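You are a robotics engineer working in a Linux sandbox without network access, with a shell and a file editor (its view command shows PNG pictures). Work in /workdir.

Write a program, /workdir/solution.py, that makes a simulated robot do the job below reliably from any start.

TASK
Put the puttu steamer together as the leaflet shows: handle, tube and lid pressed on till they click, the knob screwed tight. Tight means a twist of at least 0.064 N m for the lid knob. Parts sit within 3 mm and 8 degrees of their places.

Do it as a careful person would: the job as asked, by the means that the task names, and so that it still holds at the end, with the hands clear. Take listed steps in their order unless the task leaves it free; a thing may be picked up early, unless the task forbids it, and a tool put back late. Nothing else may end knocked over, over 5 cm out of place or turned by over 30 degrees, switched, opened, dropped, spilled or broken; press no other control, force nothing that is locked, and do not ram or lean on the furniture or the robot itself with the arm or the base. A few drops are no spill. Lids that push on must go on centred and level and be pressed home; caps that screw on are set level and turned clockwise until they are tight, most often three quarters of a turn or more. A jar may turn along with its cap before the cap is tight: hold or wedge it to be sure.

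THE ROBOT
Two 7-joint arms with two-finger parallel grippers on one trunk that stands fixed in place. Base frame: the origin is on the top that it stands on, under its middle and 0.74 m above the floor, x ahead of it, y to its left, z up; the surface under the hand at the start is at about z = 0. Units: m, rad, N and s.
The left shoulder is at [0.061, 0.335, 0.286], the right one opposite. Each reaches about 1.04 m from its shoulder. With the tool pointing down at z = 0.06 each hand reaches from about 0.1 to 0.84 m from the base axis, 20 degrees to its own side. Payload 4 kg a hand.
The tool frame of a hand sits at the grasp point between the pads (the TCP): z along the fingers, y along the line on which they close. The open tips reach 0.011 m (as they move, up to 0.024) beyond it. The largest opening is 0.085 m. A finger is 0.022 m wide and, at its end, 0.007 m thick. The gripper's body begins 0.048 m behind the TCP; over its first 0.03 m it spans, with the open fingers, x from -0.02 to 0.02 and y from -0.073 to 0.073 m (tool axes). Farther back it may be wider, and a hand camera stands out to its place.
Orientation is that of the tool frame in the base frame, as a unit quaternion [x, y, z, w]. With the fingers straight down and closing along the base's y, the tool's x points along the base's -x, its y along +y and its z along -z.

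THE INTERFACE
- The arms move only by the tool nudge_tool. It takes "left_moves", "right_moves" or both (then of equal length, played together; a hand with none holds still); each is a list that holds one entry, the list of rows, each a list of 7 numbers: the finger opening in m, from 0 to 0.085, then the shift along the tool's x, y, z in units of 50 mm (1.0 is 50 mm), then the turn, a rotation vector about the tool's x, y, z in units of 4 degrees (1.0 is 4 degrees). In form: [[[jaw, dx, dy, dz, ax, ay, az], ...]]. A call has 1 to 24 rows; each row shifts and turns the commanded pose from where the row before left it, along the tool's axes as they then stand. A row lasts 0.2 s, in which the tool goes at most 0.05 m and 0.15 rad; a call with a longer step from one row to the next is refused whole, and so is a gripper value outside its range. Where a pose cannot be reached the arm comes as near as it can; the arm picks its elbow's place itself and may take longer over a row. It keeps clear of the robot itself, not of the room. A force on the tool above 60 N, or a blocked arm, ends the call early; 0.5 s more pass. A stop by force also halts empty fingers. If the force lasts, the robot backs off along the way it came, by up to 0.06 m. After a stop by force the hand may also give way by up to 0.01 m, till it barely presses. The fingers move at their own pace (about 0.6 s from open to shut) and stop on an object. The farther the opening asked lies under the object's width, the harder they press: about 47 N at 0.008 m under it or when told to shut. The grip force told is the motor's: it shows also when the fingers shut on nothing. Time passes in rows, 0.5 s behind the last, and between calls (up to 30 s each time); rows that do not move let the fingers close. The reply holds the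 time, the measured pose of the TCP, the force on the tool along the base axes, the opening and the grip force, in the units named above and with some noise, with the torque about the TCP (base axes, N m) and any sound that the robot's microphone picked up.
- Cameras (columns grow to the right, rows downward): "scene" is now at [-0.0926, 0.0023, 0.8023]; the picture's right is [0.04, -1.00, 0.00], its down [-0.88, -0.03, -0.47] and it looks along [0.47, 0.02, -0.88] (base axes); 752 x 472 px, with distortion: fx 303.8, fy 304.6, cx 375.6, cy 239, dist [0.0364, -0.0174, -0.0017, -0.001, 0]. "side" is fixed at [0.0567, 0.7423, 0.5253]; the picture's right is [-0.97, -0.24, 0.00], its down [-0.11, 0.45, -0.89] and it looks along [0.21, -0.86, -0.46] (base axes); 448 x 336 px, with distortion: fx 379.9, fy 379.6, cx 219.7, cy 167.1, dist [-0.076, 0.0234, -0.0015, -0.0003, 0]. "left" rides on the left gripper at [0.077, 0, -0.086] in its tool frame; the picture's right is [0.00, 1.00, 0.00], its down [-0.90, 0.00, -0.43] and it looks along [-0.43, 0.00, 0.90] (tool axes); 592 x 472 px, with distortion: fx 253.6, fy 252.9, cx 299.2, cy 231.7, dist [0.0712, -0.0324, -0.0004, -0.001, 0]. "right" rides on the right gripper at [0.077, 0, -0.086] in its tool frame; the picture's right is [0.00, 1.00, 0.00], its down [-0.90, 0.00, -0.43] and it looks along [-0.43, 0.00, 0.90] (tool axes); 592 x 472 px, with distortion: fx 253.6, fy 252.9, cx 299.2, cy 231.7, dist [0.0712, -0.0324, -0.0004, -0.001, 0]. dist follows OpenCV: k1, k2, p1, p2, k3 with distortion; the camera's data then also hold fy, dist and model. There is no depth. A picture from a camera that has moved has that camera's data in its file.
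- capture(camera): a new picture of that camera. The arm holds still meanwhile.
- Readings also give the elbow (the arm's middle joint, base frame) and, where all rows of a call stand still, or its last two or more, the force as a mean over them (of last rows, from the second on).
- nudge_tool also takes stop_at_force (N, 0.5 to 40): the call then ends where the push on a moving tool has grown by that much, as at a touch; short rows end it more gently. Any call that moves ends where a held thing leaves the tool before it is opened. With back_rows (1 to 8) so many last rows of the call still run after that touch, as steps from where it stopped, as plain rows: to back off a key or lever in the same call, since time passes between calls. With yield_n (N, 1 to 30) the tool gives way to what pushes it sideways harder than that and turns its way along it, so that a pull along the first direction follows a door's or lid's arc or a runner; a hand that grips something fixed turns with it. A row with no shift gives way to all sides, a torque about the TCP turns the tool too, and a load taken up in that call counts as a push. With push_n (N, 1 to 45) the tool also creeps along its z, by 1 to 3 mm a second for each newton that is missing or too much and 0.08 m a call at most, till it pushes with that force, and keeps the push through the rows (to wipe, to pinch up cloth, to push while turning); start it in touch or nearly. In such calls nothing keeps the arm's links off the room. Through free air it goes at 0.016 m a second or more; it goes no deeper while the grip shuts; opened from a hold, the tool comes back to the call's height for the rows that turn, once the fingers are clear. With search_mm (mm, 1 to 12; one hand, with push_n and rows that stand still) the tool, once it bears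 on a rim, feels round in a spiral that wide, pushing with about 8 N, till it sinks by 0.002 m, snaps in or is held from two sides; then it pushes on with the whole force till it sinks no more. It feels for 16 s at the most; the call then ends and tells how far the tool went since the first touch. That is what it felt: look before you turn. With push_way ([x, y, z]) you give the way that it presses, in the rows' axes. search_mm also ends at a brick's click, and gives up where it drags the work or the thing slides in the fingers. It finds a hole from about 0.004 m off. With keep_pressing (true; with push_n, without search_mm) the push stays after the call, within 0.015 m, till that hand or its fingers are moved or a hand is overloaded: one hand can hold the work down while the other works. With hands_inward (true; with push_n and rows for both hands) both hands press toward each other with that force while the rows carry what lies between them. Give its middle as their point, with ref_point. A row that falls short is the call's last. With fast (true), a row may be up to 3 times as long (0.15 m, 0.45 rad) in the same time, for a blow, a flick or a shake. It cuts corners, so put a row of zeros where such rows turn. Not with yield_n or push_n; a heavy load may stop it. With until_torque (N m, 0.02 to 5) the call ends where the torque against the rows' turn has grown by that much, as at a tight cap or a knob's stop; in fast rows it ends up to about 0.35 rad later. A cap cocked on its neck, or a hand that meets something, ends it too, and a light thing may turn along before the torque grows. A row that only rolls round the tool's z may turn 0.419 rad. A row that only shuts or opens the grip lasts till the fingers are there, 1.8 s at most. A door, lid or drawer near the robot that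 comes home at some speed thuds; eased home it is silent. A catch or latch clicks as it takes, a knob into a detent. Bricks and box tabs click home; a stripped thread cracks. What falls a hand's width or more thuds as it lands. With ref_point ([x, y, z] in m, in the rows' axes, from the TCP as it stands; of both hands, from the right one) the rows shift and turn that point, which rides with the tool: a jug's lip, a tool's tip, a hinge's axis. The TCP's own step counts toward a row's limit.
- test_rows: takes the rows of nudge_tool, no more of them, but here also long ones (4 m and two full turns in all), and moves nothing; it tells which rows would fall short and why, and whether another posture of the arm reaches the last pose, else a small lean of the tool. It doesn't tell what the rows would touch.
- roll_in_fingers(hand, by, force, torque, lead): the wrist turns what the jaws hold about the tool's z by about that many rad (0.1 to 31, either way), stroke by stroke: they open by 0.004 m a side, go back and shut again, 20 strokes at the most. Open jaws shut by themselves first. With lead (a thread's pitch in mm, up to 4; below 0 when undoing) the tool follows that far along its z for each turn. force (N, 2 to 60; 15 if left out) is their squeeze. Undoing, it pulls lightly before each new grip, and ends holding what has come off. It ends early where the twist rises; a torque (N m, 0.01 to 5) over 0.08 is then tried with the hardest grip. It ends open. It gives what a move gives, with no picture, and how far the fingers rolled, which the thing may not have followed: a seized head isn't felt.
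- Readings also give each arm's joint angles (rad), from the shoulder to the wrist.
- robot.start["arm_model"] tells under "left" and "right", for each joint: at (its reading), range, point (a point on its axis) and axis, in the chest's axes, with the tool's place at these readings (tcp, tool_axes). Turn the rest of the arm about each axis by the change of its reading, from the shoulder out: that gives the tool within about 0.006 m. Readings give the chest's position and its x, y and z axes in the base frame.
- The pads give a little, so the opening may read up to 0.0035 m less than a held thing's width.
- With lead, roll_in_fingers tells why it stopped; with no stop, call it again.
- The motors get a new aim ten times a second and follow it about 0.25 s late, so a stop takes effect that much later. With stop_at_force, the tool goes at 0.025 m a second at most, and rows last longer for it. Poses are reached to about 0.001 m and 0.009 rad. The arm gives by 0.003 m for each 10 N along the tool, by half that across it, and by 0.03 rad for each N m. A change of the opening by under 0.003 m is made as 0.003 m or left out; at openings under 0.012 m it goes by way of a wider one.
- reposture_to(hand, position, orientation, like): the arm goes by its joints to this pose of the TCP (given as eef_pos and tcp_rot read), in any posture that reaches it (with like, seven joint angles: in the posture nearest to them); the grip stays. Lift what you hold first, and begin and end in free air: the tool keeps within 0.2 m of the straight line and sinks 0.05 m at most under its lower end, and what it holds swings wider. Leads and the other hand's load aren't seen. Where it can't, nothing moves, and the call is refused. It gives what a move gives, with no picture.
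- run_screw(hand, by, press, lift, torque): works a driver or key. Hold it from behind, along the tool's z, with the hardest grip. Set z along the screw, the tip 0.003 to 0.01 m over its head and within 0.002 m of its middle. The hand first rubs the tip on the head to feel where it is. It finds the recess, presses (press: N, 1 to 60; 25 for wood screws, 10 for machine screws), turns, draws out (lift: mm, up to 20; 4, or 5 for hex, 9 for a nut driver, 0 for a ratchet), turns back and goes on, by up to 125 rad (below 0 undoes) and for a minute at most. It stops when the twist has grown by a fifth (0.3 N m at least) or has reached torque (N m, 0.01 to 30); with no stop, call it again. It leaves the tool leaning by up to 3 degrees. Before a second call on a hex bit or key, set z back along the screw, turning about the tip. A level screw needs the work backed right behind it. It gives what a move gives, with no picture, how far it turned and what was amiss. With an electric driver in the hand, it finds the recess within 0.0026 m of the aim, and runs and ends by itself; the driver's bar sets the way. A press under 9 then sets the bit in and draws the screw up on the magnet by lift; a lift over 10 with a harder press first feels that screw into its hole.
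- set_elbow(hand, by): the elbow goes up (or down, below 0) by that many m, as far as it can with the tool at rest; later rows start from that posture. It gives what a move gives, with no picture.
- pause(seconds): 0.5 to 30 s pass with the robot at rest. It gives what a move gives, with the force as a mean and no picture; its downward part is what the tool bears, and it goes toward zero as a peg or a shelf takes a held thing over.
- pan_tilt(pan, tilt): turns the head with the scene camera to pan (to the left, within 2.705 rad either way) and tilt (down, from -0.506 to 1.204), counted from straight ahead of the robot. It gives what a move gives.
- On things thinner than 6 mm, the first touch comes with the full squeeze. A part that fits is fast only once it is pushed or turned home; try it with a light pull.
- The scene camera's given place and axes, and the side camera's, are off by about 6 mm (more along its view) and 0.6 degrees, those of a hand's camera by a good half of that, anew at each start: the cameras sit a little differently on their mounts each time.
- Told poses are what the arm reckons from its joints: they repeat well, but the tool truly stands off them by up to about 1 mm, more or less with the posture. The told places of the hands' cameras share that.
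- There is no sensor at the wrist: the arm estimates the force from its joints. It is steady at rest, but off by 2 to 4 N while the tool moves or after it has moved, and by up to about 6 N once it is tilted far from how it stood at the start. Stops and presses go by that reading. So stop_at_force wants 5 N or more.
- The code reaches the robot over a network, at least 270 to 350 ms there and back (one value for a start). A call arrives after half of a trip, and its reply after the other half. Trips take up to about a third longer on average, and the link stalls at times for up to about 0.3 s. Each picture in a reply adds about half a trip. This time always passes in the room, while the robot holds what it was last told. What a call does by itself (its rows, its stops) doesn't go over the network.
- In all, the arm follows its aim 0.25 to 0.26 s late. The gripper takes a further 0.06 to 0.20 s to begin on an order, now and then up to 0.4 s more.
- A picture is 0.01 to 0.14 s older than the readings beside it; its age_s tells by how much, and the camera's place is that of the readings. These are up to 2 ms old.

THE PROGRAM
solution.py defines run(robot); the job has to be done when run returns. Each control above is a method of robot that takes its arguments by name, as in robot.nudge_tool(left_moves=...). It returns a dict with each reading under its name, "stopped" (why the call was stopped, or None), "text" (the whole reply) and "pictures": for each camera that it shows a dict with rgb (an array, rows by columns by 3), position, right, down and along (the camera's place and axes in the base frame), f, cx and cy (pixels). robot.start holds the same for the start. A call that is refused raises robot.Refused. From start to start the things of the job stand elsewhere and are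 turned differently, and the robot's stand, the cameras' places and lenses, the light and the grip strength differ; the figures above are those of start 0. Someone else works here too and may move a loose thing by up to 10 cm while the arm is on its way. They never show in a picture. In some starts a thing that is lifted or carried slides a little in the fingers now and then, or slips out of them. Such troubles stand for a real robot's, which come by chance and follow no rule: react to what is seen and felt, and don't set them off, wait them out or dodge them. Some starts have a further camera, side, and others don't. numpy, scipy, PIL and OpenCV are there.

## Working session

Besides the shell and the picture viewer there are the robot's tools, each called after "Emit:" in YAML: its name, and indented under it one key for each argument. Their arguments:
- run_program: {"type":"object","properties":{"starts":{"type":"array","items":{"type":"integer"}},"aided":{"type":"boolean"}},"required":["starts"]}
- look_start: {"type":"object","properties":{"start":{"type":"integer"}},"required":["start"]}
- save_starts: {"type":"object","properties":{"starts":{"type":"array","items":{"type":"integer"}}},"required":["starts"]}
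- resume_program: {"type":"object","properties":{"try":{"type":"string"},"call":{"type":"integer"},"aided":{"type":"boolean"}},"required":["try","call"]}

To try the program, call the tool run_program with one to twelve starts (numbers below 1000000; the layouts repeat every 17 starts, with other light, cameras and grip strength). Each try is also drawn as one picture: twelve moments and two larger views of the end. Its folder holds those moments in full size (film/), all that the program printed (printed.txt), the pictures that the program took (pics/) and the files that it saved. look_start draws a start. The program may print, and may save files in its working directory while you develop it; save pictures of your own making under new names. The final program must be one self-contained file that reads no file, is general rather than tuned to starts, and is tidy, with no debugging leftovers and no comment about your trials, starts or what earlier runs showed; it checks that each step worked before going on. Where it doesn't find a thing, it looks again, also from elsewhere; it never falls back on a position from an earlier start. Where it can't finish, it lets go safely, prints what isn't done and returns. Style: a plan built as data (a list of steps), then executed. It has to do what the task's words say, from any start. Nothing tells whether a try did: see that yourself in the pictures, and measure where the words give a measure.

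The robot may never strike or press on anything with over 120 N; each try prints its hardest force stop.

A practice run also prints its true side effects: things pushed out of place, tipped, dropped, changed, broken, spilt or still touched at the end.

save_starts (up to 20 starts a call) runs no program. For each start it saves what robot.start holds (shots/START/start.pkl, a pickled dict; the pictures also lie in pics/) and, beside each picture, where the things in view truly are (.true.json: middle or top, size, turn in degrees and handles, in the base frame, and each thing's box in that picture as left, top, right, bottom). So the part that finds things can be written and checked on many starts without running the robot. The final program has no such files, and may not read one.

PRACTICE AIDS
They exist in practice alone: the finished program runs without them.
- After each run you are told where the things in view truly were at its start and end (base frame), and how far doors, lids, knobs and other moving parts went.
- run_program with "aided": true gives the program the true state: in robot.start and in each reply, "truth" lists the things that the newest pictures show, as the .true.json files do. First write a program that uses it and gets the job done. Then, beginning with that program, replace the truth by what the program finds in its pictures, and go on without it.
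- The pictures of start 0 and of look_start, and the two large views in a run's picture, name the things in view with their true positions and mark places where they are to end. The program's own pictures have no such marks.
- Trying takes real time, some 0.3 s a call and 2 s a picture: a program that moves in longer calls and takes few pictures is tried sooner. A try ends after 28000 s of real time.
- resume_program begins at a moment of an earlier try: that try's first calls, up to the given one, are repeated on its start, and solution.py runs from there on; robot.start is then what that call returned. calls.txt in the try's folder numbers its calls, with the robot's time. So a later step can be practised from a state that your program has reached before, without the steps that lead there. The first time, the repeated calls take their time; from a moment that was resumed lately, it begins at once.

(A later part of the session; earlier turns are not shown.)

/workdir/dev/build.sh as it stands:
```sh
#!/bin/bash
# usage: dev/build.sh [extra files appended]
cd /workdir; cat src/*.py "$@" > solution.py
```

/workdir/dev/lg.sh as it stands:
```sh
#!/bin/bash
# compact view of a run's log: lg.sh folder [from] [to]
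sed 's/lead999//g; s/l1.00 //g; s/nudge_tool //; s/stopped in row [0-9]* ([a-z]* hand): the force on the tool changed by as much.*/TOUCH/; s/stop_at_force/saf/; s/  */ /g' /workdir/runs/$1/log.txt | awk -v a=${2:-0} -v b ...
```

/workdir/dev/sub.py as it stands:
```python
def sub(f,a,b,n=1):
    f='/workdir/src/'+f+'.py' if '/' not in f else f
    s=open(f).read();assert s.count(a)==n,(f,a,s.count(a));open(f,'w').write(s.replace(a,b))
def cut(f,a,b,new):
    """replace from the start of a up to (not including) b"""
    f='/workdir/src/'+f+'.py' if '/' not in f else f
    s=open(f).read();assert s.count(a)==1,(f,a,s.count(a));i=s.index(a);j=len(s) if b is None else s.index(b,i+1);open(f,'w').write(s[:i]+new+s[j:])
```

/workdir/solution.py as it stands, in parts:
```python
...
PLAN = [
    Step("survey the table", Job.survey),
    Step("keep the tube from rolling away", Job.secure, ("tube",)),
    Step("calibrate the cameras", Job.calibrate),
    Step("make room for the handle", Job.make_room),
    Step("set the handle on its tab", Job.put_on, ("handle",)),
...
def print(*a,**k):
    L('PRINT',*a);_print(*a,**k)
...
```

Emit:
run_program:
  starts: [64,39,55,36]
  aided: true

```text
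start 64: the program ran to its end; ended at 826 s after 414 calls; force stops 0; side effects: none; picture: runs/040_start64/film.png
truly, at the start (base frame, m): puttu pot middle [0.23, -0.022, 0.056], turned -94.0 degrees; gasket ring middle [0.354, 0.142, 0.013], turned 15.0 degrees; steam disc middle [0.269, 0.232, 0.023], turned 101.0 degrees; wooden grip sleeve middle [0.447, -0.255, 0.039], turned 25.0 degrees; puttu tube middle [0.432, 0.292, 0.035], turned -52.0 degrees; tube lid middle [0.384, -0.348, 0.021], turned 2.0 degrees; lid knob middle [0.286, -0.194, 0.021], turned 75.0 degrees; pot handle middle [0.262, -0.309, 0.021], turned 1.0 degrees; parts board middle [0.309, 0.228, 0.005], turned -85.0 degrees; puttu steamer leaflet middle [0.606, -0.189, 0.133], turned -90.0 degrees; parts board middle [0.325, -0.27, 0.005], turned -90.0 degrees
truly, at the end (base frame, m): puttu pot middle [0.228, -0.02, 0.056], turned -96.0 degrees; gasket ring middle [0.354, 0.142, 0.013], turned 15.0 degrees; steam disc middle [0.269, 0.232, 0.023], turned 101.0 degrees; wooden grip sleeve middle [0.447, -0.255, 0.039], turned 25.0 degrees; puttu tube middle [0.229, -0.009, 0.167], turned 12.0 degrees; tube lid middle [0.229, -0.009, 0.238], turned 52.0 degrees; lid knob middle [0.229, -0.009, 0.251], turned 92.0 degrees; pot handle middle [0.262, -0.309, 0.021], turned 1.0 degrees
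The steamer is put together.

start 39: the program ran to its end; ended at 839 s after 417 calls; force stops 0; side effects: none; picture: runs/040_start39/film.png
truly, at the start (base frame, m): puttu pot middle [0.2, 0.119, 0.056], turned 35.0 degrees; gasket ring middle [0.358, 0.24, 0.013], turned -103.0 degrees; steam disc middle [0.17, 0.407, 0.023], turned 48.0 degrees; wooden grip sleeve middle [0.348, -0.211, 0.039], turned 180.0 degrees; puttu tube middle [0.412, 0.399, 0.035], turned 22.0 degrees; tube lid middle [0.263, -0.265, 0.018], turned -165.0 degrees; lid knob middle [0.346, -0.11, 0.021], turned 177.0 degrees; pot handle middle [0.164, -0.21, 0.021], turned 113.0 degrees; puttu steamer leaflet middle [0.549, 0.012, 0.133], turned -98.0 degrees; parts board middle [0.275, 0.33, 0.005], turned -90.0 degrees; parts board middle [0.275, -0.17, 0.005], turned -90.0 degrees
truly, at the end (base frame, m): puttu pot middle [0.201, 0.119, 0.056], turned 35.0 degrees; gasket ring middle [0.358, 0.24, 0.013], turned -103.0 degrees; steam disc middle [0.17, 0.407, 0.023], turned 48.0 degrees; wooden grip sleeve middle [0.348, -0.211, 0.039], turned 180.0 degrees; puttu tube middle [0.192, 0.112, 0.167], turned 66.0 degrees; tube lid middle [0.192, 0.112, 0.238], turned -160.0 degrees; lid knob middle [0.192, 0.112, 0.251], turned -170.0 degrees; pot handle middle [0.164, -0.21, 0.021], turned 113.0 degrees
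The steamer is put together.

start 55: the program ran to its end; ended at 793 s after 398 calls; force stops 0; side effects: none; picture: runs/040_start55/film.png
truly, at the start (base frame, m): puttu pot middle [0.289, -0.09, 0.056], turned -151.0 degrees; gasket ring middle [0.23, 0.119, 0.015], turned -48.0 degrees; steam disc middle [0.234, 0.273, 0.02], turned 31.0 degrees; wooden grip sleeve middle [0.441, -0.269, 0.039], turned -128.0 degrees; puttu tube middle [0.32, 0.086, 0.035], turned -117.0 degrees; tube lid middle [0.321, -0.402, 0.02], turned -93.0 degrees; lid knob middle [0.284, -0.276, 0.021], turned -51.0 degrees; pot handle middle [0.194, -0.392, 0.02], turned -33.0 degrees; puttu steamer leaflet middle [0.615, -0.201, 0.133], turned -93.0 degrees; parts board middle [0.324, -0.313, 0.005], turned -87.0 degrees; parts board middle [0.325, 0.18, 0.005], turned -90.0 degrees
truly, at the end (base frame, m): puttu pot middle [0.289, -0.091, 0.056], turned -155.0 degrees; gasket ring middle [0.23, 0.119, 0.015], turned -48.0 degrees; steam disc middle [0.234, 0.273, 0.02], turned 31.0 degrees; wooden grip sleeve middle [0.441, -0.269, 0.039], turned -128.0 degrees; puttu tube middle [0.3, -0.086, 0.167], turned 39.0 degrees; tube lid middle [0.3, -0.086, 0.238], turned -11.0 degrees; lid knob middle [0.3, -0.086, 0.251], turned -49.0 degrees; pot handle middle [0.194, -0.392, 0.02], turned -33.0 degrees
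The steamer is put together.

start 36: the program ran to its end; ended at 830 s after 422 calls; force stops 0; side effects: none; picture: runs/040_start36/film.png
truly, at the start (base frame, m): puttu pot middle [0.232, -0.111, 0.056], turned -67.0 degrees; gasket ring middle [0.292, 0.123, 0.015], turned 54.0 degrees; steam disc middle [0.41, 0.093, 0.023], turned -100.0 degrees; wooden grip sleeve middle [0.321, -0.268, 0.035], turned -34.0 degrees; puttu tube middle [0.329, 0.223, 0.035], turned 170.0 degrees; tube lid middle [0.229, -0.297, 0.021], turned 70.0 degrees; lid knob middle [0.402, -0.35, 0.021], turned -108.0 degrees; pot handle middle [0.269, -0.454, 0.021], turned 82.0 degrees; parts board middle [0.34, 0.13, 0.005], turned -87.0 degrees; puttu steamer leaflet middle [0.606, -0.296, 0.133], turned -89.0 degrees; parts board middle [0.325, -0.37, 0.005], turned -90.0 degrees
truly, at the end (base frame, m): puttu pot middle [0.231, -0.111, 0.056], turned -67.0 degrees; gasket ring middle [0.292, 0.123, 0.015], turned 54.0 degrees; steam disc middle [0.41, 0.093, 0.023], turned -100.0 degrees; wooden grip sleeve middle [0.321, -0.268, 0.035], turned -34.0 degrees; puttu tube middle [0.227, -0.101, 0.167], turned 11.0 degrees; tube lid middle [0.227, -0.101, 0.238], turned 68.0 degrees; lid knob middle [0.227, -0.101, 0.251], turned -38.0 degrees; pot handle middle [0.269, -0.454, 0.021], turned 82.0 degrees
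The steamer is put together.
```

```bash
cd /workdir && for r in 040_start64 040_start39 040_start55 040_start36; do echo "### $r"; n=$(grep -a "===== TUBE" runs/$r/log.txt | head -1 | awk '{print $1}'); W=110 dev/lg.sh $r $n | grep -a "push_n\|press\|heard\|POP \|TROUBLE\|= True\|stroke [01]" | grep -av "'push_n': 8}" | sed "s/{'push_n': /P/; s/'heard'://" | cut -d' ' -f4- | tr '\n' '|' | sed 's/cpu[0-9]*//g; s/ {}//g; s/> //g; s/F \[[^ ]* *[^ ]* */[/g; s/left //g; s/right //g' | fold -w 220; echo; done
```

```text
### 040_start64
True [ 0. 0. 97.]|tube |P12} z 237.7 [13.6] w 51.1|P20} z 237.6 [2.3 19. ] w 51.1|P28} z 236.3 [1.8 27.6] w 51.1|P36} z 223.2 [3.1 24. ] w 50.8 { 'snap'}|True [ 0. 0. 97.]|True [ 0. 0. 227.]|lid |P12} z 249.2 [14.1] w 58
.3|P20} z 249.1 [20.3] w 58.3|P28} z 247.4 [27.3] w 58.3 { 'snap'}|True [ 0. 0. 227.]|POP |z 252.2 [6.6] w 59.2 { 'pop'}|['snap', 'pop']|True [ 0. 0. 243.6]|lid |P12} z 249.7 [13. ] w 58.9|P20} z 248.8 [19.9] w 58.9|P28}
 z 240.6 [20.4] w 58.9 { 'snap'}|True [ 0. 0. 227.]|1.67 True [-0.38, 1.78, 0.07, 1.19, -0.58]|0.04 True [-0.62, 1.77, 0.13, 1.2, 0.98]|0.09 True [-0.61, 1.76, 0.13, 1.21, 0.94]|0.06 True [-0.62, 1.76, 0.13, 1.2, 0.96]|T
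rue [ 0. 0. 239.5]|
### 040_start39
= True [ 0. 0. 97.]|lift_and_press tube |P12} z 238.0 [10.4] w 52.1|P20} z 237.9 [19.7] w 52.1|P28} z 233.9 [2.8 22.9] w 52.1|P36} z 224.5 [23.2] w 51.3|P45} z 208.8 [4.5 22.8] w 50.8 { 'snap'}|True [ 0. 0. 97.]|True [ 0
. 0. 227.]|lid |P12} z 248.8 [11.4] w 58.9|P20} z 247.8 [17.4] w 58.9 { 'snap'}|True [ 0. 0. 227.]|POP |z 254.1 [7. ] w 59.1 { 'pop'}|['snap', 'pop']|True [ 0. 0. 244.4]|lid |P12} z 249.1 [-2.9 13. ] w 58.3|P20} z 248.3 
[-4.7 19.3] w 58.3 { 'snap'}|True [ 0. 0. 227.]|1.71 True [-0.43, 2.04, -0.04, 1.18, 0.6]|0.09 True [-0.55, 2.04, -0.05, 1.18, -1.0]|0.11 True [-0.55, 2.04, -0.05, 1.18, -0.99]|0.07 True [-0.55, 2.04, -0.04, 1.18, -1.04]
|True [ 0. 0. 239.5]|
### 040_start55
= True [ 0. 0. 97.]|lift_and_press tube |P12} z 238.5 [12.9] w 51.7|P20} z 237.5 [18.6] w 51.7 { 'snap'}|True [ 0. 0. 97.]|True [ 0. 0. 227.]|lid |P12} z 250.2 [13.5] w 58.3|P20} z 250.0 [19.3] w 58.3|P28} z 246.4 [26.9]
 w 58.0|P36} z 238.8 [28.9] w 58.0 { 'snap'}|True [ 0. 0. 227.]|POP |['snap']|True [ 0. 0. 243.8]|1.77 True [-0.46, 1.4, 0.21, 1.32, 0.42]|0.1 True [-0.09, 1.41, 0.05, 1.3, -1.12]|0.11 True [-0.09, 1.41, 0.04, 1.3, -1.1]
|0.09 True [-0.09, 1.4, 0.04, 1.31, -1.12]|True [ 0. 0. 239.5]|
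### 040_start36
= True [ 0. 0. 97.]|lift_and_press tube |P12} z 237.6 [12.6] w 52.0|P20} z 236.9 [19.8] w 52.0|P28} z 230.3 [-1.1 20.2] w 51.5|P36} z 219.4 [24.8] w 50.7|P45} z 208.0 [40.9] w 51.2 { 'snap'}|True [ 0. 0. 97.]|True [ 0. 0
. 227.]|lid |P12} z 249.8 [13.4] w 58.8|P20} z 249.5 [19.7] w 58.8|P28} z 242.9 [21.8] w 58.5 { 'snap'}|True [ 0. 0. 227.]|POP |z 250.2 [0.6 -2. ] w 58.5 { 'pop'}|['snap', 'pop']|True [ 0. 0. 244.7]|lid |P12} z 249.2 [10
.6] w 58.8|P20} z 247.7 [18.6] w 58.8 { 'snap'}|True [ 0. 0. 227.]|0.4 True [-0.34, 1.98, -0.0, 1.17, 0.76]|1.28 True [-0.42, 1.97, -0.01, 1.18, -0.1]|0.17 True [-0.43, 1.98, 0.0, 1.17, 0.99]|0.09 True [-0.42, 1.97, -0.0
, 1.17, 1.08]|0.13 True [-0.43, 1.97, 0.0, 1.17, 1.03]|True [ 0. 0. 239.5]|
```

```bash
cd /workdir && cat src/a_head.py src/f_room.py src/k_look.py
```

```text
import contextlib
import copy
import functools
import itertools
import re
from collections import namedtuple

import cv2
import numpy as np
from scipy.spatial.distance import cdist
from scipy.spatial.transform import Rotation

MM = 0.001
DEG = np.pi / 180
X, Y, Z = np.eye(3)
HANDS = ("left", "right")


# ---------------------------------------------------------------- rigid poses

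def length(v):
    return np.sqrt(np.einsum("...i,...i", v, v))


def unit(v):
    v = np.asarray(v, float)
    return v / np.maximum(length(v), 1e-12)[..., None]


def pose(p=(0, 0, 0), R=np.eye(3)):
    """A pose, or a stack of them, from places and axes."""
    T = np.zeros(np.broadcast_shapes(np.shape(p)[:-1], np.shape(R)[:-2]) + (4, 4))
    T[..., :3, :3], T[..., :3, 3], T[..., 3, 3] = R, p, 1
    return T


def rotation(rotvec):
    return cv2.Rodrigues(np.asarray(rotvec, float).reshape(3, 1))[0]


def rotvec(R):
    return Rotation.from_matrix(R[:3, :3]).as_rotvec()


def turn(axis, angle):
    return pose(R=rotation(np.asarray(axis, float) * angle))


def twist(v):
    """The pose of a small motion: three shifts, then a rotation vector."""
    return pose(v[:3], rotation(v[3:6]))


def untwist(T):
    return np.r_[T[:3, 3], rotvec(T)]


def inverse(T):
    return pose(-T[:3, :3].T @ T[:3, 3], T[:3, :3].T)


def apply(T, points):
    return np.asarray(points) @ T[:3, :3].T + T[:3, 3]


def shifted(T, d):
    """One pose or a stack of them, moved by d in the base's axes."""
    return pose(T[..., :3, 3] + d, T[..., :3, :3])


def backed(T, distance):
    """One pose or a stack of them, moved back along its own z."""
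    return T @ pose(-distance * Z)


def angle_between(a, b):
    return np.arccos(np.clip(np.sum(unit(a) * unit(b), axis=-1), -1, 1))


def swing(a, b):
    """The least rotation that takes direction a to direction b."""
    axis = np.cross(a, b)
    if length(axis) < 1e-9:
        axis = np.cross(a, X if abs(unit(a)[0]) < 0.9 else Y)
    return rotation(unit(axis) * angle_between(a, b))


def frame(z, x):
    """Axes whose z is given and whose x is as near to the given x as can be."""
    z = unit(z)
    y = unit(np.cross(z, x))
    return np.stack(np.broadcast_arrays(np.cross(y, z), y, z), -1)


def heading(angle):
    return np.stack([np.cos(angle), np.sin(angle), 0.0 * angle], -1)


def gap(A, B):
    """The distance and the angle between two poses."""
    return length(A[:3, 3] - B[:3, 3]), length(rotvec(A[:3, :3].T @ B[:3, :3]))


def between(A, B, s):
    R = A[:3, :3] @ rotation(s * rotvec(A[:3, :3].T @ B[:3, :3]))
    return pose((1 - s) * A[:3, 3] + s * B[:3, 3], R)


# ---------------------------------------------------------------- what is known of the room

class Trouble(Exception):
    """Something went wrong that a fresh attempt may mend."""


class Misheld(Trouble):
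    """The held part cannot go to its place as it sits in the fingers."""


class OutOfReach(Trouble):
    """An arm did not get as far as it was sent."""


class Crowded(Trouble):
    """A part lies where no hand can get at it."""


class Room:
    """The table's bounds and the poses of what stands on it."""

    DEPTH, SHELF_DEPTH, SHELF_HEIGHT = 0.8, 0.37, 0.77

    def __init__(self):
        self.back, self.right, self.left = 0.62, -0.55, 0.6
        self.boards = []
        self.poses = {}
        self.mounted = {}
        self.steamer = SHAPES["pot"]

    bounds = property(lambda self: np.array([(self.back - self.DEPTH, self.right), (self.back, self.left)]))

    def mount(self, name, place):
        """Count a part to the steamer, at a place in the pot's axes, or (with None) no longer."""
        self.poses.pop(name, None)
        self.mounted.pop(name, None)
        if place is not None:
            self.mounted[name] = place
        self.steamer = Shape(SHAPES["pot"], *(Moved(SHAPES[n], T) for n, T in self.mounted.items()))

    def note(self, name, T):
        """Take a better pose of a thing; a round part keeps its turn about its own axis, which does not show."""
        old = self.poses[name][:3, :3]
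        self.poses[name] = pose(T[:3, 3], swing(old[:, 2], T[:3, 2]) @ old) if name in ROUND else T

    def mount_if_on(self, name, T):
        """Count a part to the steamer if at this pose it is on its way home; tells whether it is."""
        seat, (x, y, z) = SEATS[name], (inverse(self.seat(name, 0)) @ T)[:3, 3]
        if np.hypot(x, y) < 3 * MM and swerve(name, T, self.poses["pot"]) < 10 * DEG and seat.home - 4 * MM < z < seat.on:
            self.mount(name, pose((seat.out, 0, seat.home if z < seat.home + 2.5 * MM else z)))
        return name in self.mounted

    def loosen(self, name):
        T = self.poses["pot"] @ self.mounted[name]
        self.mount(name, None)
        self.poses[name] = T

    def shape(self, name):
        return self.steamer if name == "pot" else SHAPES[name]

    def things(self, but=()):
        named = [*self.poses.items(), *(("board", T) for T in self.boards)]
        return [(name, self.shape(name), T) for name, T in named if name not in but]

    def solids(self, but=()):
        """The shapes and poses of the things that may hide a part."""
        return [(shape, T) for _, shape, T in self.things((*but, "board", "leaflet"))]

    def centre(self, name):
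        return apply(self.poses[name], self.shape(name).centre)

    def dots(self, name):
        """A thing's skin as balls without a radius."""
        points = apply(self.poses[name], self.shape(name).points)
        return np.c_[points, np.zeros(len(points))]

    def seat(self, name, height):
        """The pose of a part on the line along which it goes on, at a height over the table."""
        return self.poses["pot"] @ pose((SEATS[name].out, 0, height))

    def clearance(self, balls, but=(), floor=0.0):
        """How far each ball is from the table, the walls, the wall shelf and the things (0.05 m at most)."""
        (x, y, z), r = np.moveaxis(balls[..., :3], -1, 0), balls[..., 3]
        shelf = np.maximum(self.back - self.SHELF_DEPTH - x, self.SHELF_HEIGHT - z)
        d = np.minimum.reduce([z - floor, self.back - x, y - self.right, self.left - y, shelf]) - r
        for name, shape, T in self.things(but):
            near = length(balls[..., :3] - apply(T, shape.centre)) - r < shape.radius + 0.05
            if near.any():
                off = shape.distance(apply(inverse(T), balls[near][:, :3])) - r[near]
                d[near] = np.minimum(d[near], off - (10 * MM if name == "leaflet" else 0))
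        return np.minimum(d, 0.05)


def apart(balls, others):
    """How far each ball is from the other balls (0.05 m at most)."""
    def gaps(a, b):
        return cdist(a[:, :3], b[:, :3]) - a[:, 3:] - b[:, 3]

    flat, (hulls, groups) = balls.reshape(-1, 4), bundles(others)
    near, d = gaps(flat, hulls) < 0.05, np.full(len(flat), 0.05)
    for k in np.flatnonzero(near.any(0)):
        d[near[:, k]] = np.minimum(d[near[:, k]], gaps(flat[near[:, k]], others[groups == k]).min(1))
    return d.reshape(balls.shape[:-1])


# ---------------------------------------------------------------- going to look

def directions(tilts, count):
    """Unit vectors at these angles from the vertical (in degrees), all round."""
    return np.array([np.cos(tilt * DEG) * Z + np.sin(tilt * DEG) * heading(2 * np.pi * k / count)
                     for tilt in tilts for k in range(count if tilt else 1)])


def unlike(views, target, angle=45 * DEG, roll=0):
    """A wish for a camera that sees the target from another side than these views do, and rolled against them."""
    def wish(cameras):
        if not views:
            return 0
        aside = np.min([angle_between(cameras[:, :3, 3] - target, view.eye - target) for view in views], 0)
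        rolled = np.min([angle_between(cameras[:, 2, :3], view.pose[2, :3]) for view in views], 0)
        return 8 * np.clip(angle - aside, 0, None) + 3 * np.clip(roll - rolled, 0, None)
    return wish


class Cameras:
    """Takes pictures, and brings a hand's camera to where it sees a thing well."""

    def __init__(self, rig):
        self.rig, self.room = rig, rig.room
        self.mounts = {camera: np.eye(4) for camera in ("scene", *HANDS)}

    def snap(self, *cameras):
        self.rig.call("pause", seconds=0.5)
        return [self.view(self.rig.robot.capture(camera=camera)["pictures"][camera], camera) for camera in cameras]

    def view(self, picture, camera):
        told = (self.rig.arms[HANDS.index(camera)].tool @ LENS if camera in HANDS
                else pose(picture["position"], frame(picture["along"], picture["right"])))
        fixed = self.rig.fixed
        balls = np.vstack([fixed[fixed[:, 2] < 0.4], *(arm.balls(bulk=arm.bulk(False)) for arm in self.rig.arms)])
        return View(picture, camera, told, self.mounts, balls)

    def look(self, target, distance, tilts, wish=None, name=None, arm=None):
        """A picture of the target from about this distance, by the nearest free hand; wish rates camera poses."""
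        free = [arm for arm in self.rig.arms if arm.load is None and arm.claim is None]
        for arm in [arm] if arm else sorted(free, key=lambda arm: length(arm.chain.shoulder - target)):
            if self.aim(arm, target, distance, tilts, wish, name):
                if arm.other.claim is None and self.hidden(target, apply(arm.tool, LENS[:3, 3]), arm.other.balls(), name):
                    arm.other.park()
                return self.snap(arm.hand)[0]
        raise Trouble("no camera can get a view")

    def aim(self, arm, target, distance, tilts, wish, name):
        obstacles, rolls = arm.obstacles(), heading(np.arange(12) * 30 * DEG + 0.1)
        eyes = target + np.vstack([directions(tilts, 12) * d for d in distance * np.array([1, 1.25, 1.6])])
        cameras = pose(eyes[:, None], frame(target - eyes[:, None], rolls)).reshape(-1, 4, 4)
        cost = [3 * length(eye - target) / distance + 6 * self.hidden(target, eye, obstacles, name) for eye in eyes]
        cost = np.repeat(cost, len(rolls)) + (wish(cameras) if wish else 0)
        tools = cameras @ inverse(LENS)
        for group in np.array_split(np.argsort(cost, kind="stable"), 1 + len(cost) // 300):
            group = group[arm.hand_room(tools[group], arm.bulk(), obstacles) > ROOMY + 2 * MM]
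            reach = arm.reach(tools[group], obstacles=obstacles)
            best = np.argsort(reach.cost + cost[group])[:min(3, np.isfinite(reach.cost).sum())]
            if any(arm.travel(reach.q[k]) for k in best):
                return True
        return False

    def hidden(self, target, eye, balls, name):
        """The share of the target's surroundings that the robot or other things hide from the eye."""
        points = target + 15 * MM * np.array([0 * X, X, -X, Y, -Y])
        covered = screened(points, eye, balls)
        for _, shape, T in self.room.things(but=(name, "board")):
            covered |= shape.hides(apply(inverse(T), points), apply(inverse(T), eye))
        return covered.mean()

    def glance(self):
        """The scene camera's view with the arms out of the way."""
        for arm in self.rig.arms:
            arm.park()
        return self.snap("scene")

    def roam(self):
        """Views of the whole table from the hands' cameras."""
        views = []
        for arm, (x, y) in itertools.product(self.rig.arms, ((0.15, 0.12), (0.45, 0.15), (0.45, 0.48), (0.15, 0.45))):
            with contextlib.suppress(Trouble):
                views.append(self.look(np.array([x, y * arm.side, 0]), 0.36, (0, 15, 30), arm=arm))
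        return views
```

```bash
cd /workdir && cat src/l_eyes.py src/j_search.py
```

```text
# ---------------------------------------------------------------- keeping track of the things

class Eyes(Cameras):
    """Finds the things and keeps the room's poses true to the pictures."""

    def update(self, views, names, near=None):
        """Find these things anew, the known ones only where they lie near a place and show in a view."""
        room = self.room
        for name in names:
            if name in room.mounted or any(arm.load and arm.load.name == name for arm in self.rig.arms):
                continue
            place = room.centre(name) if name in room.poses else None
            if place is not None and (near is not None and length(place - near) > 0.2
                                      or not any(view.shows(place[None])[0] for view in views)):
                continue
            search = Search(room, name, views)
            find = search.find if near is None or name in STANDING else search.measure
            for body in map(find, [None] if place is None else [place, None]):
                if body and body.likely:
                    room.poses[name] = body.T
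                    break

    def find_boards(self, views):
        self.room.boards = []
        while len(self.room.boards) < 4 and (body := Search(self.room, "board", views).find()) and body.likeness > 0.4:
            self.room.boards.append(body.T)

    def calibrate(self):
        """Learn how the cameras truly sit on their mounts, from views of the pot from all sides."""
        room, views = self.room, []
        self.mounts.update({camera: np.eye(4) for camera in self.mounts})
        for arm in self.rig.arms:
            own, target = [], room.poses["pot"][:3, 3] + 0.08 * Z
            for _ in range(4):
                own.append(self.look(target, 0.2, (15, 35, 50), unlike(own, target, roll=1.2), "pot", arm))
            views += own
        overview = self.glance()
        for reaches in ((12, 10, 8, 6, 5, 4, 3, 2, 2), (4, 3, 2, 2)):
            pot = Search(room, "pot", views).measure(room.centre("pot"))
            if pot is None:
                break
            boards = [Body(SHAPES["board"], T, UPRIGHT) for T in room.boards]
            fit([pot, *boards], overview + views, room.solids(but=("pot",)), reaches, calibrate=True)
            room.poses["pot"], room.boards = pot.T, [board.T for board in boards]
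        if pot is None or not pot.plain:
            room.poses.pop("pot")
            raise Trouble("the views of the pot do not agree")
        return overview + views

    def study(self, name, place):
        """Look at a place from two sides; the views, if they plainly show the thing there or close by."""
        room, shape = self.room, self.room.shape(name)
        lead, taken, views, distance = place, [], [], 0.15 + shape.radius
        for _ in range(5):
            taken.append(self.look(place, distance, (10, 25, 40), unlike(views, place), name))
            views.append(taken[-1])
            body = Search(room, name, views).measure(place, aloft=place[2] > max(0.06, shape.centre[2] + 0.015))
            if not (body and body.plain):
                views = views[-1:]
                body = Search(room, name, views).measure()
                if not (body and body.likely):
                    break
            place, room.poses[name] = body.centre, body.T
            close = sum(length(view.eye - place) < 1.7 * distance for view in views)
            if close > (1 if body.sure and body.lead > 10 else 2):
                if self.mistaken(name, place, views, body.evidence):
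                    return None
                room.poses[name] = body.T
                return views
        self.mistaken(name, lead, taken[:2], 0)
        return None

    def mistaken(self, name, place, views, evidence):
        """Forget a part, and tell whether a like one fits its place with more evidence; that one is noted there."""
        room = self.room
        if name == "pot":
            return False
        room.poses.pop(name, None)
        for other in SEATS:
            if other not in (name, *room.mounted) and rivals(name, other) and (
                    abs(SHAPES[other].radius - SHAPES[name].radius) < 16 * MM):
                rival = Search(room, other, views).measure(place)
                if rival and length(rival.centre - place) < 0.018 and rival.evidence > evidence:
                    room.poses[other] = rival.T
                    return True
        return False

    def leads(self, name):
        """Places where a thing may be, each from a wider search than the one before."""
        room, tried = self.room, []
        last = room.centre(name) if name in room.poses else None
        if last is not None:
            yield last
        if name in SEATS and "pot" in room.poses and (last is None or length((last - room.poses["pot"][:3, 3])[:2]) < 0.02):
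            self.inspect(name)
            if name in room.poses or name in room.mounted:
                yield room.centre(name) if name in room.poses else None
        for gather in (self.glance, self.roam):
            room.poses.pop(name, None)
            views = gather()
            for _ in range(3):
                if body := Search(room, name, views, tried).find():
                    tried.append(body.centre)
                    yield body.centre

    def locate(self, name):
        """Measure closely where a thing is, and its neighbours; the views that did it."""
        for place in self.leads(name):
            if name in self.room.mounted:
                return []
            if views := self.study(name, place):
                if name != "pot" and not self.room.mount_if_on(name, self.room.poses[name]):
                    self.update(views, [other for other in THINGS[1:] if other != name], place)
                return views
        for other in SEATS:  # a part noted in a wrong place may be what hides it
            self.room.poses.pop(other, None)
        self.update(self.glance(), [tall for tall in ("tube", "sleeve") if tall != name])
        raise Trouble(f"the {name} is nowhere to be seen")

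    def stirs(self, name, before):
        """Whether a thing moves by itself: whether its part of the scene camera's view changes more than the table."""
        table = before.within(*self.room.bounds) * before.unmasked > 0.5
        thing = before.cover(SHAPES[name], self.room.poses[name]) > 0
        for view in self.snap(*["scene"] * 3) if thing.any() else ():
            change = np.log((view.image.mean(2) + 8) / (before.image.mean(2) + 8))
            change = abs(cv2.GaussianBlur(change - np.median(change), (0, 0), 0.8))
            if np.percentile(change[thing], 97) > 2.5 * np.percentile(change[table], 97):
                return True
        return False

    def spot(self, name, view, within=0.04):
        """Find a thing by one view alone, close to where it was."""
        place = self.room.centre(name)
        body = Search(self.room, name, [view]).measure(place)
        if not (body and body.plain and length(body.centre - place) < within):
            raise Trouble(f"the {name} is not where it was")
        self.room.note(name, body.T)

    def steamer(self, views, spread, others=()):
        """The steamer where it was, free to shift only in those directions that these views tell well."""
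        body = Body(self.room.steamer, self.room.poses["pot"])
        rays = [unit(body.centre - view.eye)[:2] for view in views if len(body.edges(view, others).points) > 60]
        told, ways = np.linalg.eigh(sum((np.eye(2) - np.outer(ray, ray) for ray in rays), np.zeros((2, 2))))
        body.axes = frame(Z, np.r_[ways[:, 0], 0])
        body.spread = np.r_[np.where(told > 0.35, spread[:2], 0.03 * MM), spread[2:]]
        return body

    def confirm(self, name, views):
        """Check that a thing still is where it was, in the last of these views too, and measure it with them all."""
        room = self.room
        body = self.steamer(views, UNMOVED) if name == "pot" else Body(SHAPES[name], room.poses[name])
        fit([body], views, room.solids(but=(name,)))
        if not (body.steady if name == "pot" else body.plain):
            raise Trouble(f"the {name} is not where it was")
        room.note(name, body.T)

    def watch_seat(self, arm):
        """Bring the other hand's camera to see the held part and its seat from the side, and measure both."""
        name, views = arm.load.name, self.snap(arm.hand)
        mouth = self.room.seat(name, SEATS[name].entry + 0.01)

        def slantwise(cameras):
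            x, y, _ = apply(inverse(mouth), cameras[:, :3, 3]).T
            return 10 * abs(np.arctan2(abs(y), x) - 40 * DEG)

        wish = slantwise if name == "handle" else unlike(views, mouth[:3, 3], 70 * DEG)
        self.gauge(arm, views + [self.look(mouth[:3, 3], 0.18, (55, 70, 80), wish, "pot", arm.other)])

    def gauge(self, arm, views, steamer=True):
        """Measure how the part sits in this arm's fingers, and with it the steamer."""
        room, name, tool = self.room, arm.load.name, arm.tool
        pot = [self.steamer(views, UNMOVED, [(SHAPES[name], arm.held)])] if steamer else []
        others = room.solids(but=("pot",) if steamer else ())
        pads = pose((fingertip(arm.width) - 8 * MM) * Z)
        planned = inverse(arm.load.grasp.tool @ pads)
        slid = untwist(inverse(pads) @ arm.load.place @ inverse(planned)) * (1, 0, 1, 0, 1, 0)

        def guess(slide):
            return Body(SHAPES[name], tool @ pads @ twist(slid + slide) @ planned, GRIPPED, tool[:3, :3])

        part = guess(np.zeros(6))
        fit([part, *pot], views, others)
        for good, pivots in (("sure", (-0.2, 0, 0.2)), ("plain", (-1.0, -0.7, -0.45, 0.45, 0.7, 1.0))):
            if not getattr(part, good):
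                slides = itertools.product((-5 * MM, 0, 5 * MM), [0], (-4 * MM, 0, 4 * MM, 8 * MM), [0], pivots, [0])
                part = best_fit([part, *(guess(np.array(slide)) for slide in slides)], views, room.solids())
                fit([part, *pot], views, others)
        if not all(body.steady for body in (part, *pot)):
            raise Trouble(f"the {name} or the steamer is not where it was")
        arm.load = arm.load._replace(place=inverse(tool) @ part.T)
        room.poses.update(("pot", body.T) for body in pot)

    def inspect(self, name, views=()):
        """Count a part to the steamer only if views show it on its way home; tells whether they do."""
        if views and self.examine(name, views):
            return True
        target, views = self.room.seat(name, SEATS[name].entry)[:3, 3], []
        for _ in range(2):
            views.append(self.look(target, 0.2, (40, 55, 70), unlike(views, target, 60 * DEG), "pot"))
        if not self.examine(name, views) and name not in self.room.poses:
            body = Search(self.room, name, views).measure(target, aloft=True)
            if body and body.plain:
                self.room.poses[name] = body.T
        return name in self.room.mounted

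    def examine(self, name, views):
        room, seat = self.room, SEATS[name]
        room.mount(name, None)
        others, trials = room.solids(but=("pot",)), []
        for height in (None, *np.linspace(seat.home, seat.entry, min(5, 2 + int((seat.entry - seat.home) / 0.007)))):
            part = [] if height is None else [Body(SHAPES[name], room.seat(name, height))]
            trials.append([self.steamer(views, UPRIGHT, [(SHAPES[name], room.seat(name, seat.home))]), *part])
            fit(trials[-1], views, others)
        steamer, *found = max(trials, key=lambda bodies: sum(body.evidence for body in bodies))
        if steamer.steady:
            room.poses["pot"] = steamer.T
        for part in found:
            tell_from_neck(name, part, views, room)
            if not (part.steady and room.mount_if_on(name, part.T)) and part.plain:
                room.poses[name] = part.T
        return name in room.mounted


# ---------------------------------------------------------------- finding things in pictures

def measure_table(room, view):
    """Set the table's bounds from where its green ends in the scene camera's picture."""
    xs, ys = np.arange(0, 1.0, 5 * MM), np.arange(-1.1, 1.1, 5 * MM)
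    grid = np.stack([*np.meshgrid(xs, ys, indexing="ij"), np.zeros((len(xs), len(ys)))], -1)
    green = np.uint8(view.sample(view.finishes["table"] * view.unmasked, view.project(grid)) > 0.5)
    _, labels, sizes, _ = cv2.connectedComponentsWithStats(cv2.morphologyEx(green, cv2.MORPH_OPEN, np.ones((5, 5))))
    green = (labels > 0) & (sizes[labels, cv2.CC_STAT_AREA] > 400)
    if green.sum() < 8000:
        raise Trouble("the table does not show")
    room.back = xs[green.sum(1) > 25].max() - 0.01
    room.right, room.left = ys[green.sum(0) > 12][[0, -1]] + (0.01, -0.01)


def rivals(name, other):
    """Whether two things can look alike in colour."""
    return any({FINISHES[name], FINISHES[other]} <= alike for alike in ({"steel", "black"}, {"orange", "brown"}))


def likeness(body, finish, views, others):
    """How much what shows of a body has the colour of this finish."""
    points, values = apply(body.T, body.shape.skin(2 * MM)), []
    for view in views:
        seen = points[view.shows(points)]
        for shape, T in [(body.shape, body.T), *others]:
            seen = seen[~shape.hides(apply(inverse(T), seen + MM * unit(view.eye - seen)), apply(inverse(T), view.eye))]
        if len(seen):
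            values.extend(view.sample(view.finishes[finish], view.project(seen)[None])[0])
    return np.mean(values) if values else 0.0


def tell_from_neck(name, body, views, room):
    """Rate a body by what tells it from the pot's own neck: the ring by its colour, the disc by its stem."""
    if name == "ring":
        body.likeness = likeness(body, FINISHES[name], views, room.solids(but=(name,)))
    if name == "disc":
        fit([stem := Body(STEM, body.T, UNMOVED / 10)], views, room.solids(but=(name, "pot")), (2,))
        body.likeness = stem.support


class Window:
    """A square of one view around a place, facing the camera, to be compared with a shape's silhouettes."""

    CELLS = 15

    def __init__(self, view, layer, centre, radius, reach):
        self.eye, self.cell = view.eye, radius / self.CELLS
        self.axes, self.depth = frame(centre - self.eye, view.pose[:3, 0]), length(centre - self.eye)
        self.inner = int(self.CELLS / np.sqrt(max(1 - (radius / self.depth) ** 2, 0.3))) + 4
        self.slide = int(1.2 * reach / self.cell) + 3
        steps = (np.arange(4 * (self.inner + self.slide) + 2) / 2 - 0.25 - self.inner - self.slide) * self.cell
        plane = centre + np.stack(np.meshgrid(steps, steps), -1) @ self.axes[:, :2].T
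        fine = view.sample(layer, view.project(plane))
        self.vote, self.say = cv2.split(cv2.resize(fine, None, fx=0.5, fy=0.5, interpolation=cv2.INTER_AREA))
        self.weight = min(1, radius * view.focal[0] / self.depth / 20)

    def cells(self, points):
        p = (points - self.eye) @ self.axes
        return p[..., :2] * (self.depth / self.cell) / np.maximum(p[..., 2:], 0.01)

    def compare(self, skin, centre, places):
        """The vote for the shape with this skin if moved from the centre to each place, and how much of it shows."""
        side = 2 * self.inner + 1
        dots = np.clip(np.round(self.cells(skin + centre) - self.cells(centre) + self.inner), 0, side - 1).astype(int)
        inside = np.zeros((side, side), np.float32)
        inside[dots[:, 1], dots[:, 0]] = 1
        inside = cv2.morphologyEx(inside, cv2.MORPH_CLOSE, np.ones((3, 3)))
        halo = cv2.dilate(inside, cv2.getStructuringElement(cv2.MORPH_ELLIPSE, (7, 7))) - inside
        inside, halo = inside / inside.sum(), 0.8 * halo / max(halo.sum(), 1)
        maps = np.dstack([cv2.matchTemplate(self.vote, inside - halo, cv2.TM_CCORR),
                          cv2.matchTemplate(self.say, inside, cv2.TM_CCORR)])
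        return self.weight * View.sample(maps, self.cells(places) + self.slide)


class Search:
    """The search for one thing in some views: by its colour, then by its silhouette, then by its edges."""

    def __init__(self, room, name, views, shunned=()):
        self.room, self.name, self.views, self.shape = room, name, views, room.shape(name)
        self.shunned = np.reshape(shunned, (-1, 3))
        self.known = room.things(but=(name, "board") if name != "board" else ())
        self.others, self.spread = room.solids(but=(name,)), UPRIGHT if name in STANDING else LOOSE
        self.layers = [self.clues(view) for view in views]

    def clues(self, view):
        """Two layers: where the view shows the thing's colour, and where it can tell."""
        usable = view.unmasked * view.within(*(self.room.bounds + [(0.1, 0.02), (-0.02, -0.02)]))
        for other, shape, T in self.known:
            if other in STANDING or self.name == "board" or rivals(self.name, other):
                usable = usable * (1 - view.cover(shape, T))
        parts = [self.name, *(self.room.mounted if self.name == "pot" else ())]
        return np.dstack([usable * np.max([view.finishes[FINISHES[part]] for part in parts], 0), usable])

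    def vacant(self, places):
        """Which places neither other things nor earlier misses rule out."""
        free = (length(places[..., None, :2] - self.shunned[:, :2]) > 0.035).all(-1)
        for _, shape, T in () if self.name == "board" else self.known:
            free &= shape.distance(apply(inverse(T), places)) > 9 * MM
        return free

    def spots(self, height, count=5):
        """The places at this height over the table where most of the thing's colour shows."""
        cell, size = 4 * MM, self.shape.radius
        axes = [np.arange(low, high, cell) for low, high in self.room.bounds.T]
        grid = np.stack(np.meshgrid(*axes, [height], indexing="ij"), -1)[:, :, 0]
        vote, say = np.moveaxis(sum(view.sample(layer, view.project(grid))
                                    for view, layer in zip(self.views, self.layers)), -1, 0)
        share = cv2.GaussianBlur(vote / (say + 0.5), (0, 0), 0.5 * size / cell)
        found = []
        while len(found) < count and share.max() > 0.03:
            found.append(grid[np.unravel_index(share.argmax(), share.shape)])
            share[length(grid - found[-1]) < max(1.5 * size, 0.04)] = 0
        return found

    def mirrors(self, T):
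        return self.name == "tube" and abs(T[2, 2]) > 0.9

    def poses(self, centre, reach, aloft=False):
        """(Score, pose) for each way of lying at its best place near the centre, the best first."""
        shape = self.shape
        windows = [Window(view, layer, centre, shape.radius, reach) for view, layer in zip(self.views, self.layers)]
        windows = [window for window in windows if window.say.mean() > 0.05]
        steps = np.arange(-reach, reach + 1e-6, max(shape.radius / Window.CELLS / 1.5, reach / 20))
        lifts = steps[::3] if aloft else (0,) if self.name in STANDING else (0, 5 * MM, 10 * MM)
        offsets = np.stack(np.meshgrid(steps, steps, lifts, indexing="ij"), -1).reshape(len(steps), -1, 3)
        vacant = aloft or self.vacant(centre + offsets)
        points, found = shape.skin(round(shape.radius / 11, 4)) - shape.centre, []
        for R in WAYS_TO_LIE[self.name] if windows else ():
            skin = points @ R.T
            rest = centre if aloft else np.r_[centre[:2], -skin[:, 2].min()]
            if self.mirrors(R):
                skin = MOUTH - shape.centre
            vote, say = np.moveaxis(sum(window.compare(skin, rest, rest + offsets) for window in windows), -1, 0)
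            score = vacant * vote / (say + 0.3 * max(window.weight for window in windows))
            best = np.unravel_index(score.argmax(), score.shape)
            found.append((score[best], pose(rest + offsets[best] - R @ shape.centre, R)))
        return sorted(found, key=lambda pair: -pair[0])

    def guesses(self, place, aloft, many):
        """Bodies fitted from the unlike poses whose silhouettes suit a place best."""
        count, apart = ((36, 5) if self.name == "pot" else (10, 12)) if many else (3, 30)
        options, chosen = self.poses(place, 0.25 * self.shape.radius, aloft), []
        for score, T in options:
            if len(chosen) < count and score > max(0.12, options[0][0] - 0.2) and all(
                    swerve(self.name, T, other) > apart * DEG for _, other in chosen):
                chosen.append((score, T))
        return [self.fitted(T, score) for score, T in chosen]

    def fitted(self, T, likeness):
        """A body fitted from this pose, at first without tilting it."""
        body = Body(self.shape, T, np.minimum(self.spread, SLIDING))
        fit([body], self.views, self.others, (7, 5, 4))
        body.spread, body.likeness = self.spread, 0.4 if self.mirrors(T) else likeness
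        fit([body], self.views, self.others, (4, 3, 2, 2))
        return body

    def refined(self, bodies):
        """The best of these bodies and of its turned-over twins after polishing, with its lead over unlike ones."""
        bodies = sorted(bodies, key=lambda body: -body.evidence)[:3]
        bodies = [polished(body, self.views, self.others, 3) for body in bodies]
        best, middle = strongest(bodies), pose(self.shape.points.mean(0))
        for roll in (90, 180, 270) if self.name == "handle" else () if self.name in ("pot", *EITHER_WAY) else (180,):
            twin = self.fitted(best.T @ middle @ turn(X, roll * DEG) @ inverse(middle), best.likeness)
            bodies.append(polished(twin, self.views, self.others, 3))
        best = polished(strongest(bodies), self.views, self.others)
        best.lead = min((best.evidence - body.evidence for body in bodies
                         if swerve(self.name, body.T, best.T) > 25 * DEG), default=np.inf)
        return best

    def floats(self, body):
        """Whether a body hangs in the air with nothing near that could bear it."""
        points = apply(body.T, self.shape.points)
        return points[:, 2].min() > 0.025 and all(shape.distance(apply(inverse(T), points)).min() > 0.01
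                                                  for shape, T in self.others)

    def find(self, near=None, reach=0.03, aloft=False):
        """The thing as it roughly fits the views, near a place or anywhere on the table; None if it does not show."""
        reach, bodies = max(reach, 0.6 * self.shape.radius), []
        heights = [min(self.shape.centre[2], 0.05) + 8 * MM] + [MOUTH[0, 2]] * (self.name == "tube")
        for places in map(self.spots, heights) if near is None else [[near]]:
            rough = [found[0] for place in places if (found := self.poses(place, reach, aloft))]
            rough.sort(key=lambda pair: -pair[0])
            bodies += [strongest(guesses) for score, T in rough[:3] if score > rough[0][0] - 0.15
                       and (guesses := self.guesses(apply(T, self.shape.centre), aloft, False))]
        if near is not None and self.name in self.room.poses and (known := self.fitted(self.room.poses[self.name], 1)).sure:
            bodies = [strongest([known, *bodies])]
        return max(bodies, key=lambda body: body.support + body.likeness, default=None)

    def measure(self, near=None, aloft=False):
        """As find, but with the care that close views deserve."""
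        if body := self.find(near, 0.04, aloft):
            body = self.refined([body, *self.guesses(body.centre, aloft, True)])
            if aloft:
                tell_from_neck(self.name, body, self.views, self.room)
            if self.floats(body):
                body.likeness = 0
        return body
```

```bash
cd /workdir && PYTHONPATH=dev python - <<'EOF'
from sub import *
s=open('src/a_head.py').read()
if not s.startswith('"""'):
    open('src/a_head.py','w').write('''"""Put the puttu steamer together: handle, gasket, steam disc, tube, sleeve, lid and knob, in the leaflet's order.

The parts are found by fitting their shapes to the cameras' pictures. The job is the list PLAN at the end of this file;
each of its steps checks its own result by sight, sound or feel, and is tried afresh if that check fails.
"""

'''+s)
EOF
dev/build.sh && awk 'length>125{print FILENAME":"FNR": "length}' solution.py; python - <<'EOF'
import ast,re,collections
src=open('/workdir/solution.py').read();t=ast.parse(src)
words=collections.Counter(re.findall(r'[A-Za-z_]\w*',src))
names=set()
for n in ast.walk(t):
    if isinstance(n,(ast.FunctionDef,ast.ClassDef)): names.add(n.name)
    if isinstance(n,ast.Name) and isinstance(n.ctx,ast.Store): names.add(n.id)
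    if isinstance(n,ast.Attribute) and isinstance(n.ctx,ast.Store): names.add(n.attr)
    if isinstance(n,ast.alias): names.add((n.asname or n.name).split('.')[0])
print('once:',[n for n in names if words[n]<2])
for f in ast.walk(t):
    if isinstance(f,ast.FunctionDef):
        st={n.id for n in ast.walk(f) if isinstance(n,ast.Name) and isinstance(n.ctx,ast.Store)}|{a.arg for a in f.args.args}
        ld={n.id for n in ast.walk(f) if isinstance(n,ast.Name) and isinstance(n.ctx,ast.Load)}
        if st-ld-{'_','self'}: print(f.name,st-ld-{'_','self'})
EOF
grep -n "#" solution.py | grep -v "# ------" | cut -c1-170; head -5 runs/040_start36/calls.txt | cut -c1-250; grep -c snap runs/040_start36/calls.txt; df -h /workdir | tail -1
```

```text
once: ['run']
edges {'eye'}
pieces {'pitch'}
344:# An upright tube mirrors the table: only its mouth has the colour of steel.
347:# Only its stem tells the disc from the rim of the neck.
382:# Where each part goes: how far out from the pot's axis; the height of its foot where it begins to engage, where it
383:# counts as on, where it can be let go and where it is home; and by how much it may stand higher since it is soft.
390:# Where the pads may meet a thing: the point between them, its width there, the opening to come with, how far the
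391:# tips go past the point, the fingers' leans from straight down (degrees, the most wanted first) and a cost.
413:# Where a hand can hold the steamer while a part has its turn.
417:# How the fingertips press a part home: their opening and the height of its top over its foot.
443:        self.low[1] = -0.8  # with the shoulder leant farther back, the arm picks postures of its own
1665:        for other in SEATS:  # a part noted in a wrong place may be what hides it
1975:    # Both are far over the 0.064 N m asked for, since the wrist's reading wanders by more than that.
2101:        except Trouble:  # a part that has gone on is let go, since it might lift the steamer with it
2144:        if arm.load.name == "handle":  # a search would tip the pot
2170:        if not self.clicked(name) and arm.tool[2, 3] > lowest:  # a little harder than a push can be asked for
2185:            if name == "handle":  # it also fits its tab upside down, so it is to be measured and set on anew
1 1.4 s pan_tilt
2 2.7 s pause
3 3.0 s capture
4 9.4 s pause
5 9.7 s capture
0
/dev/vda        252G  2.8G   79G   4% /
```

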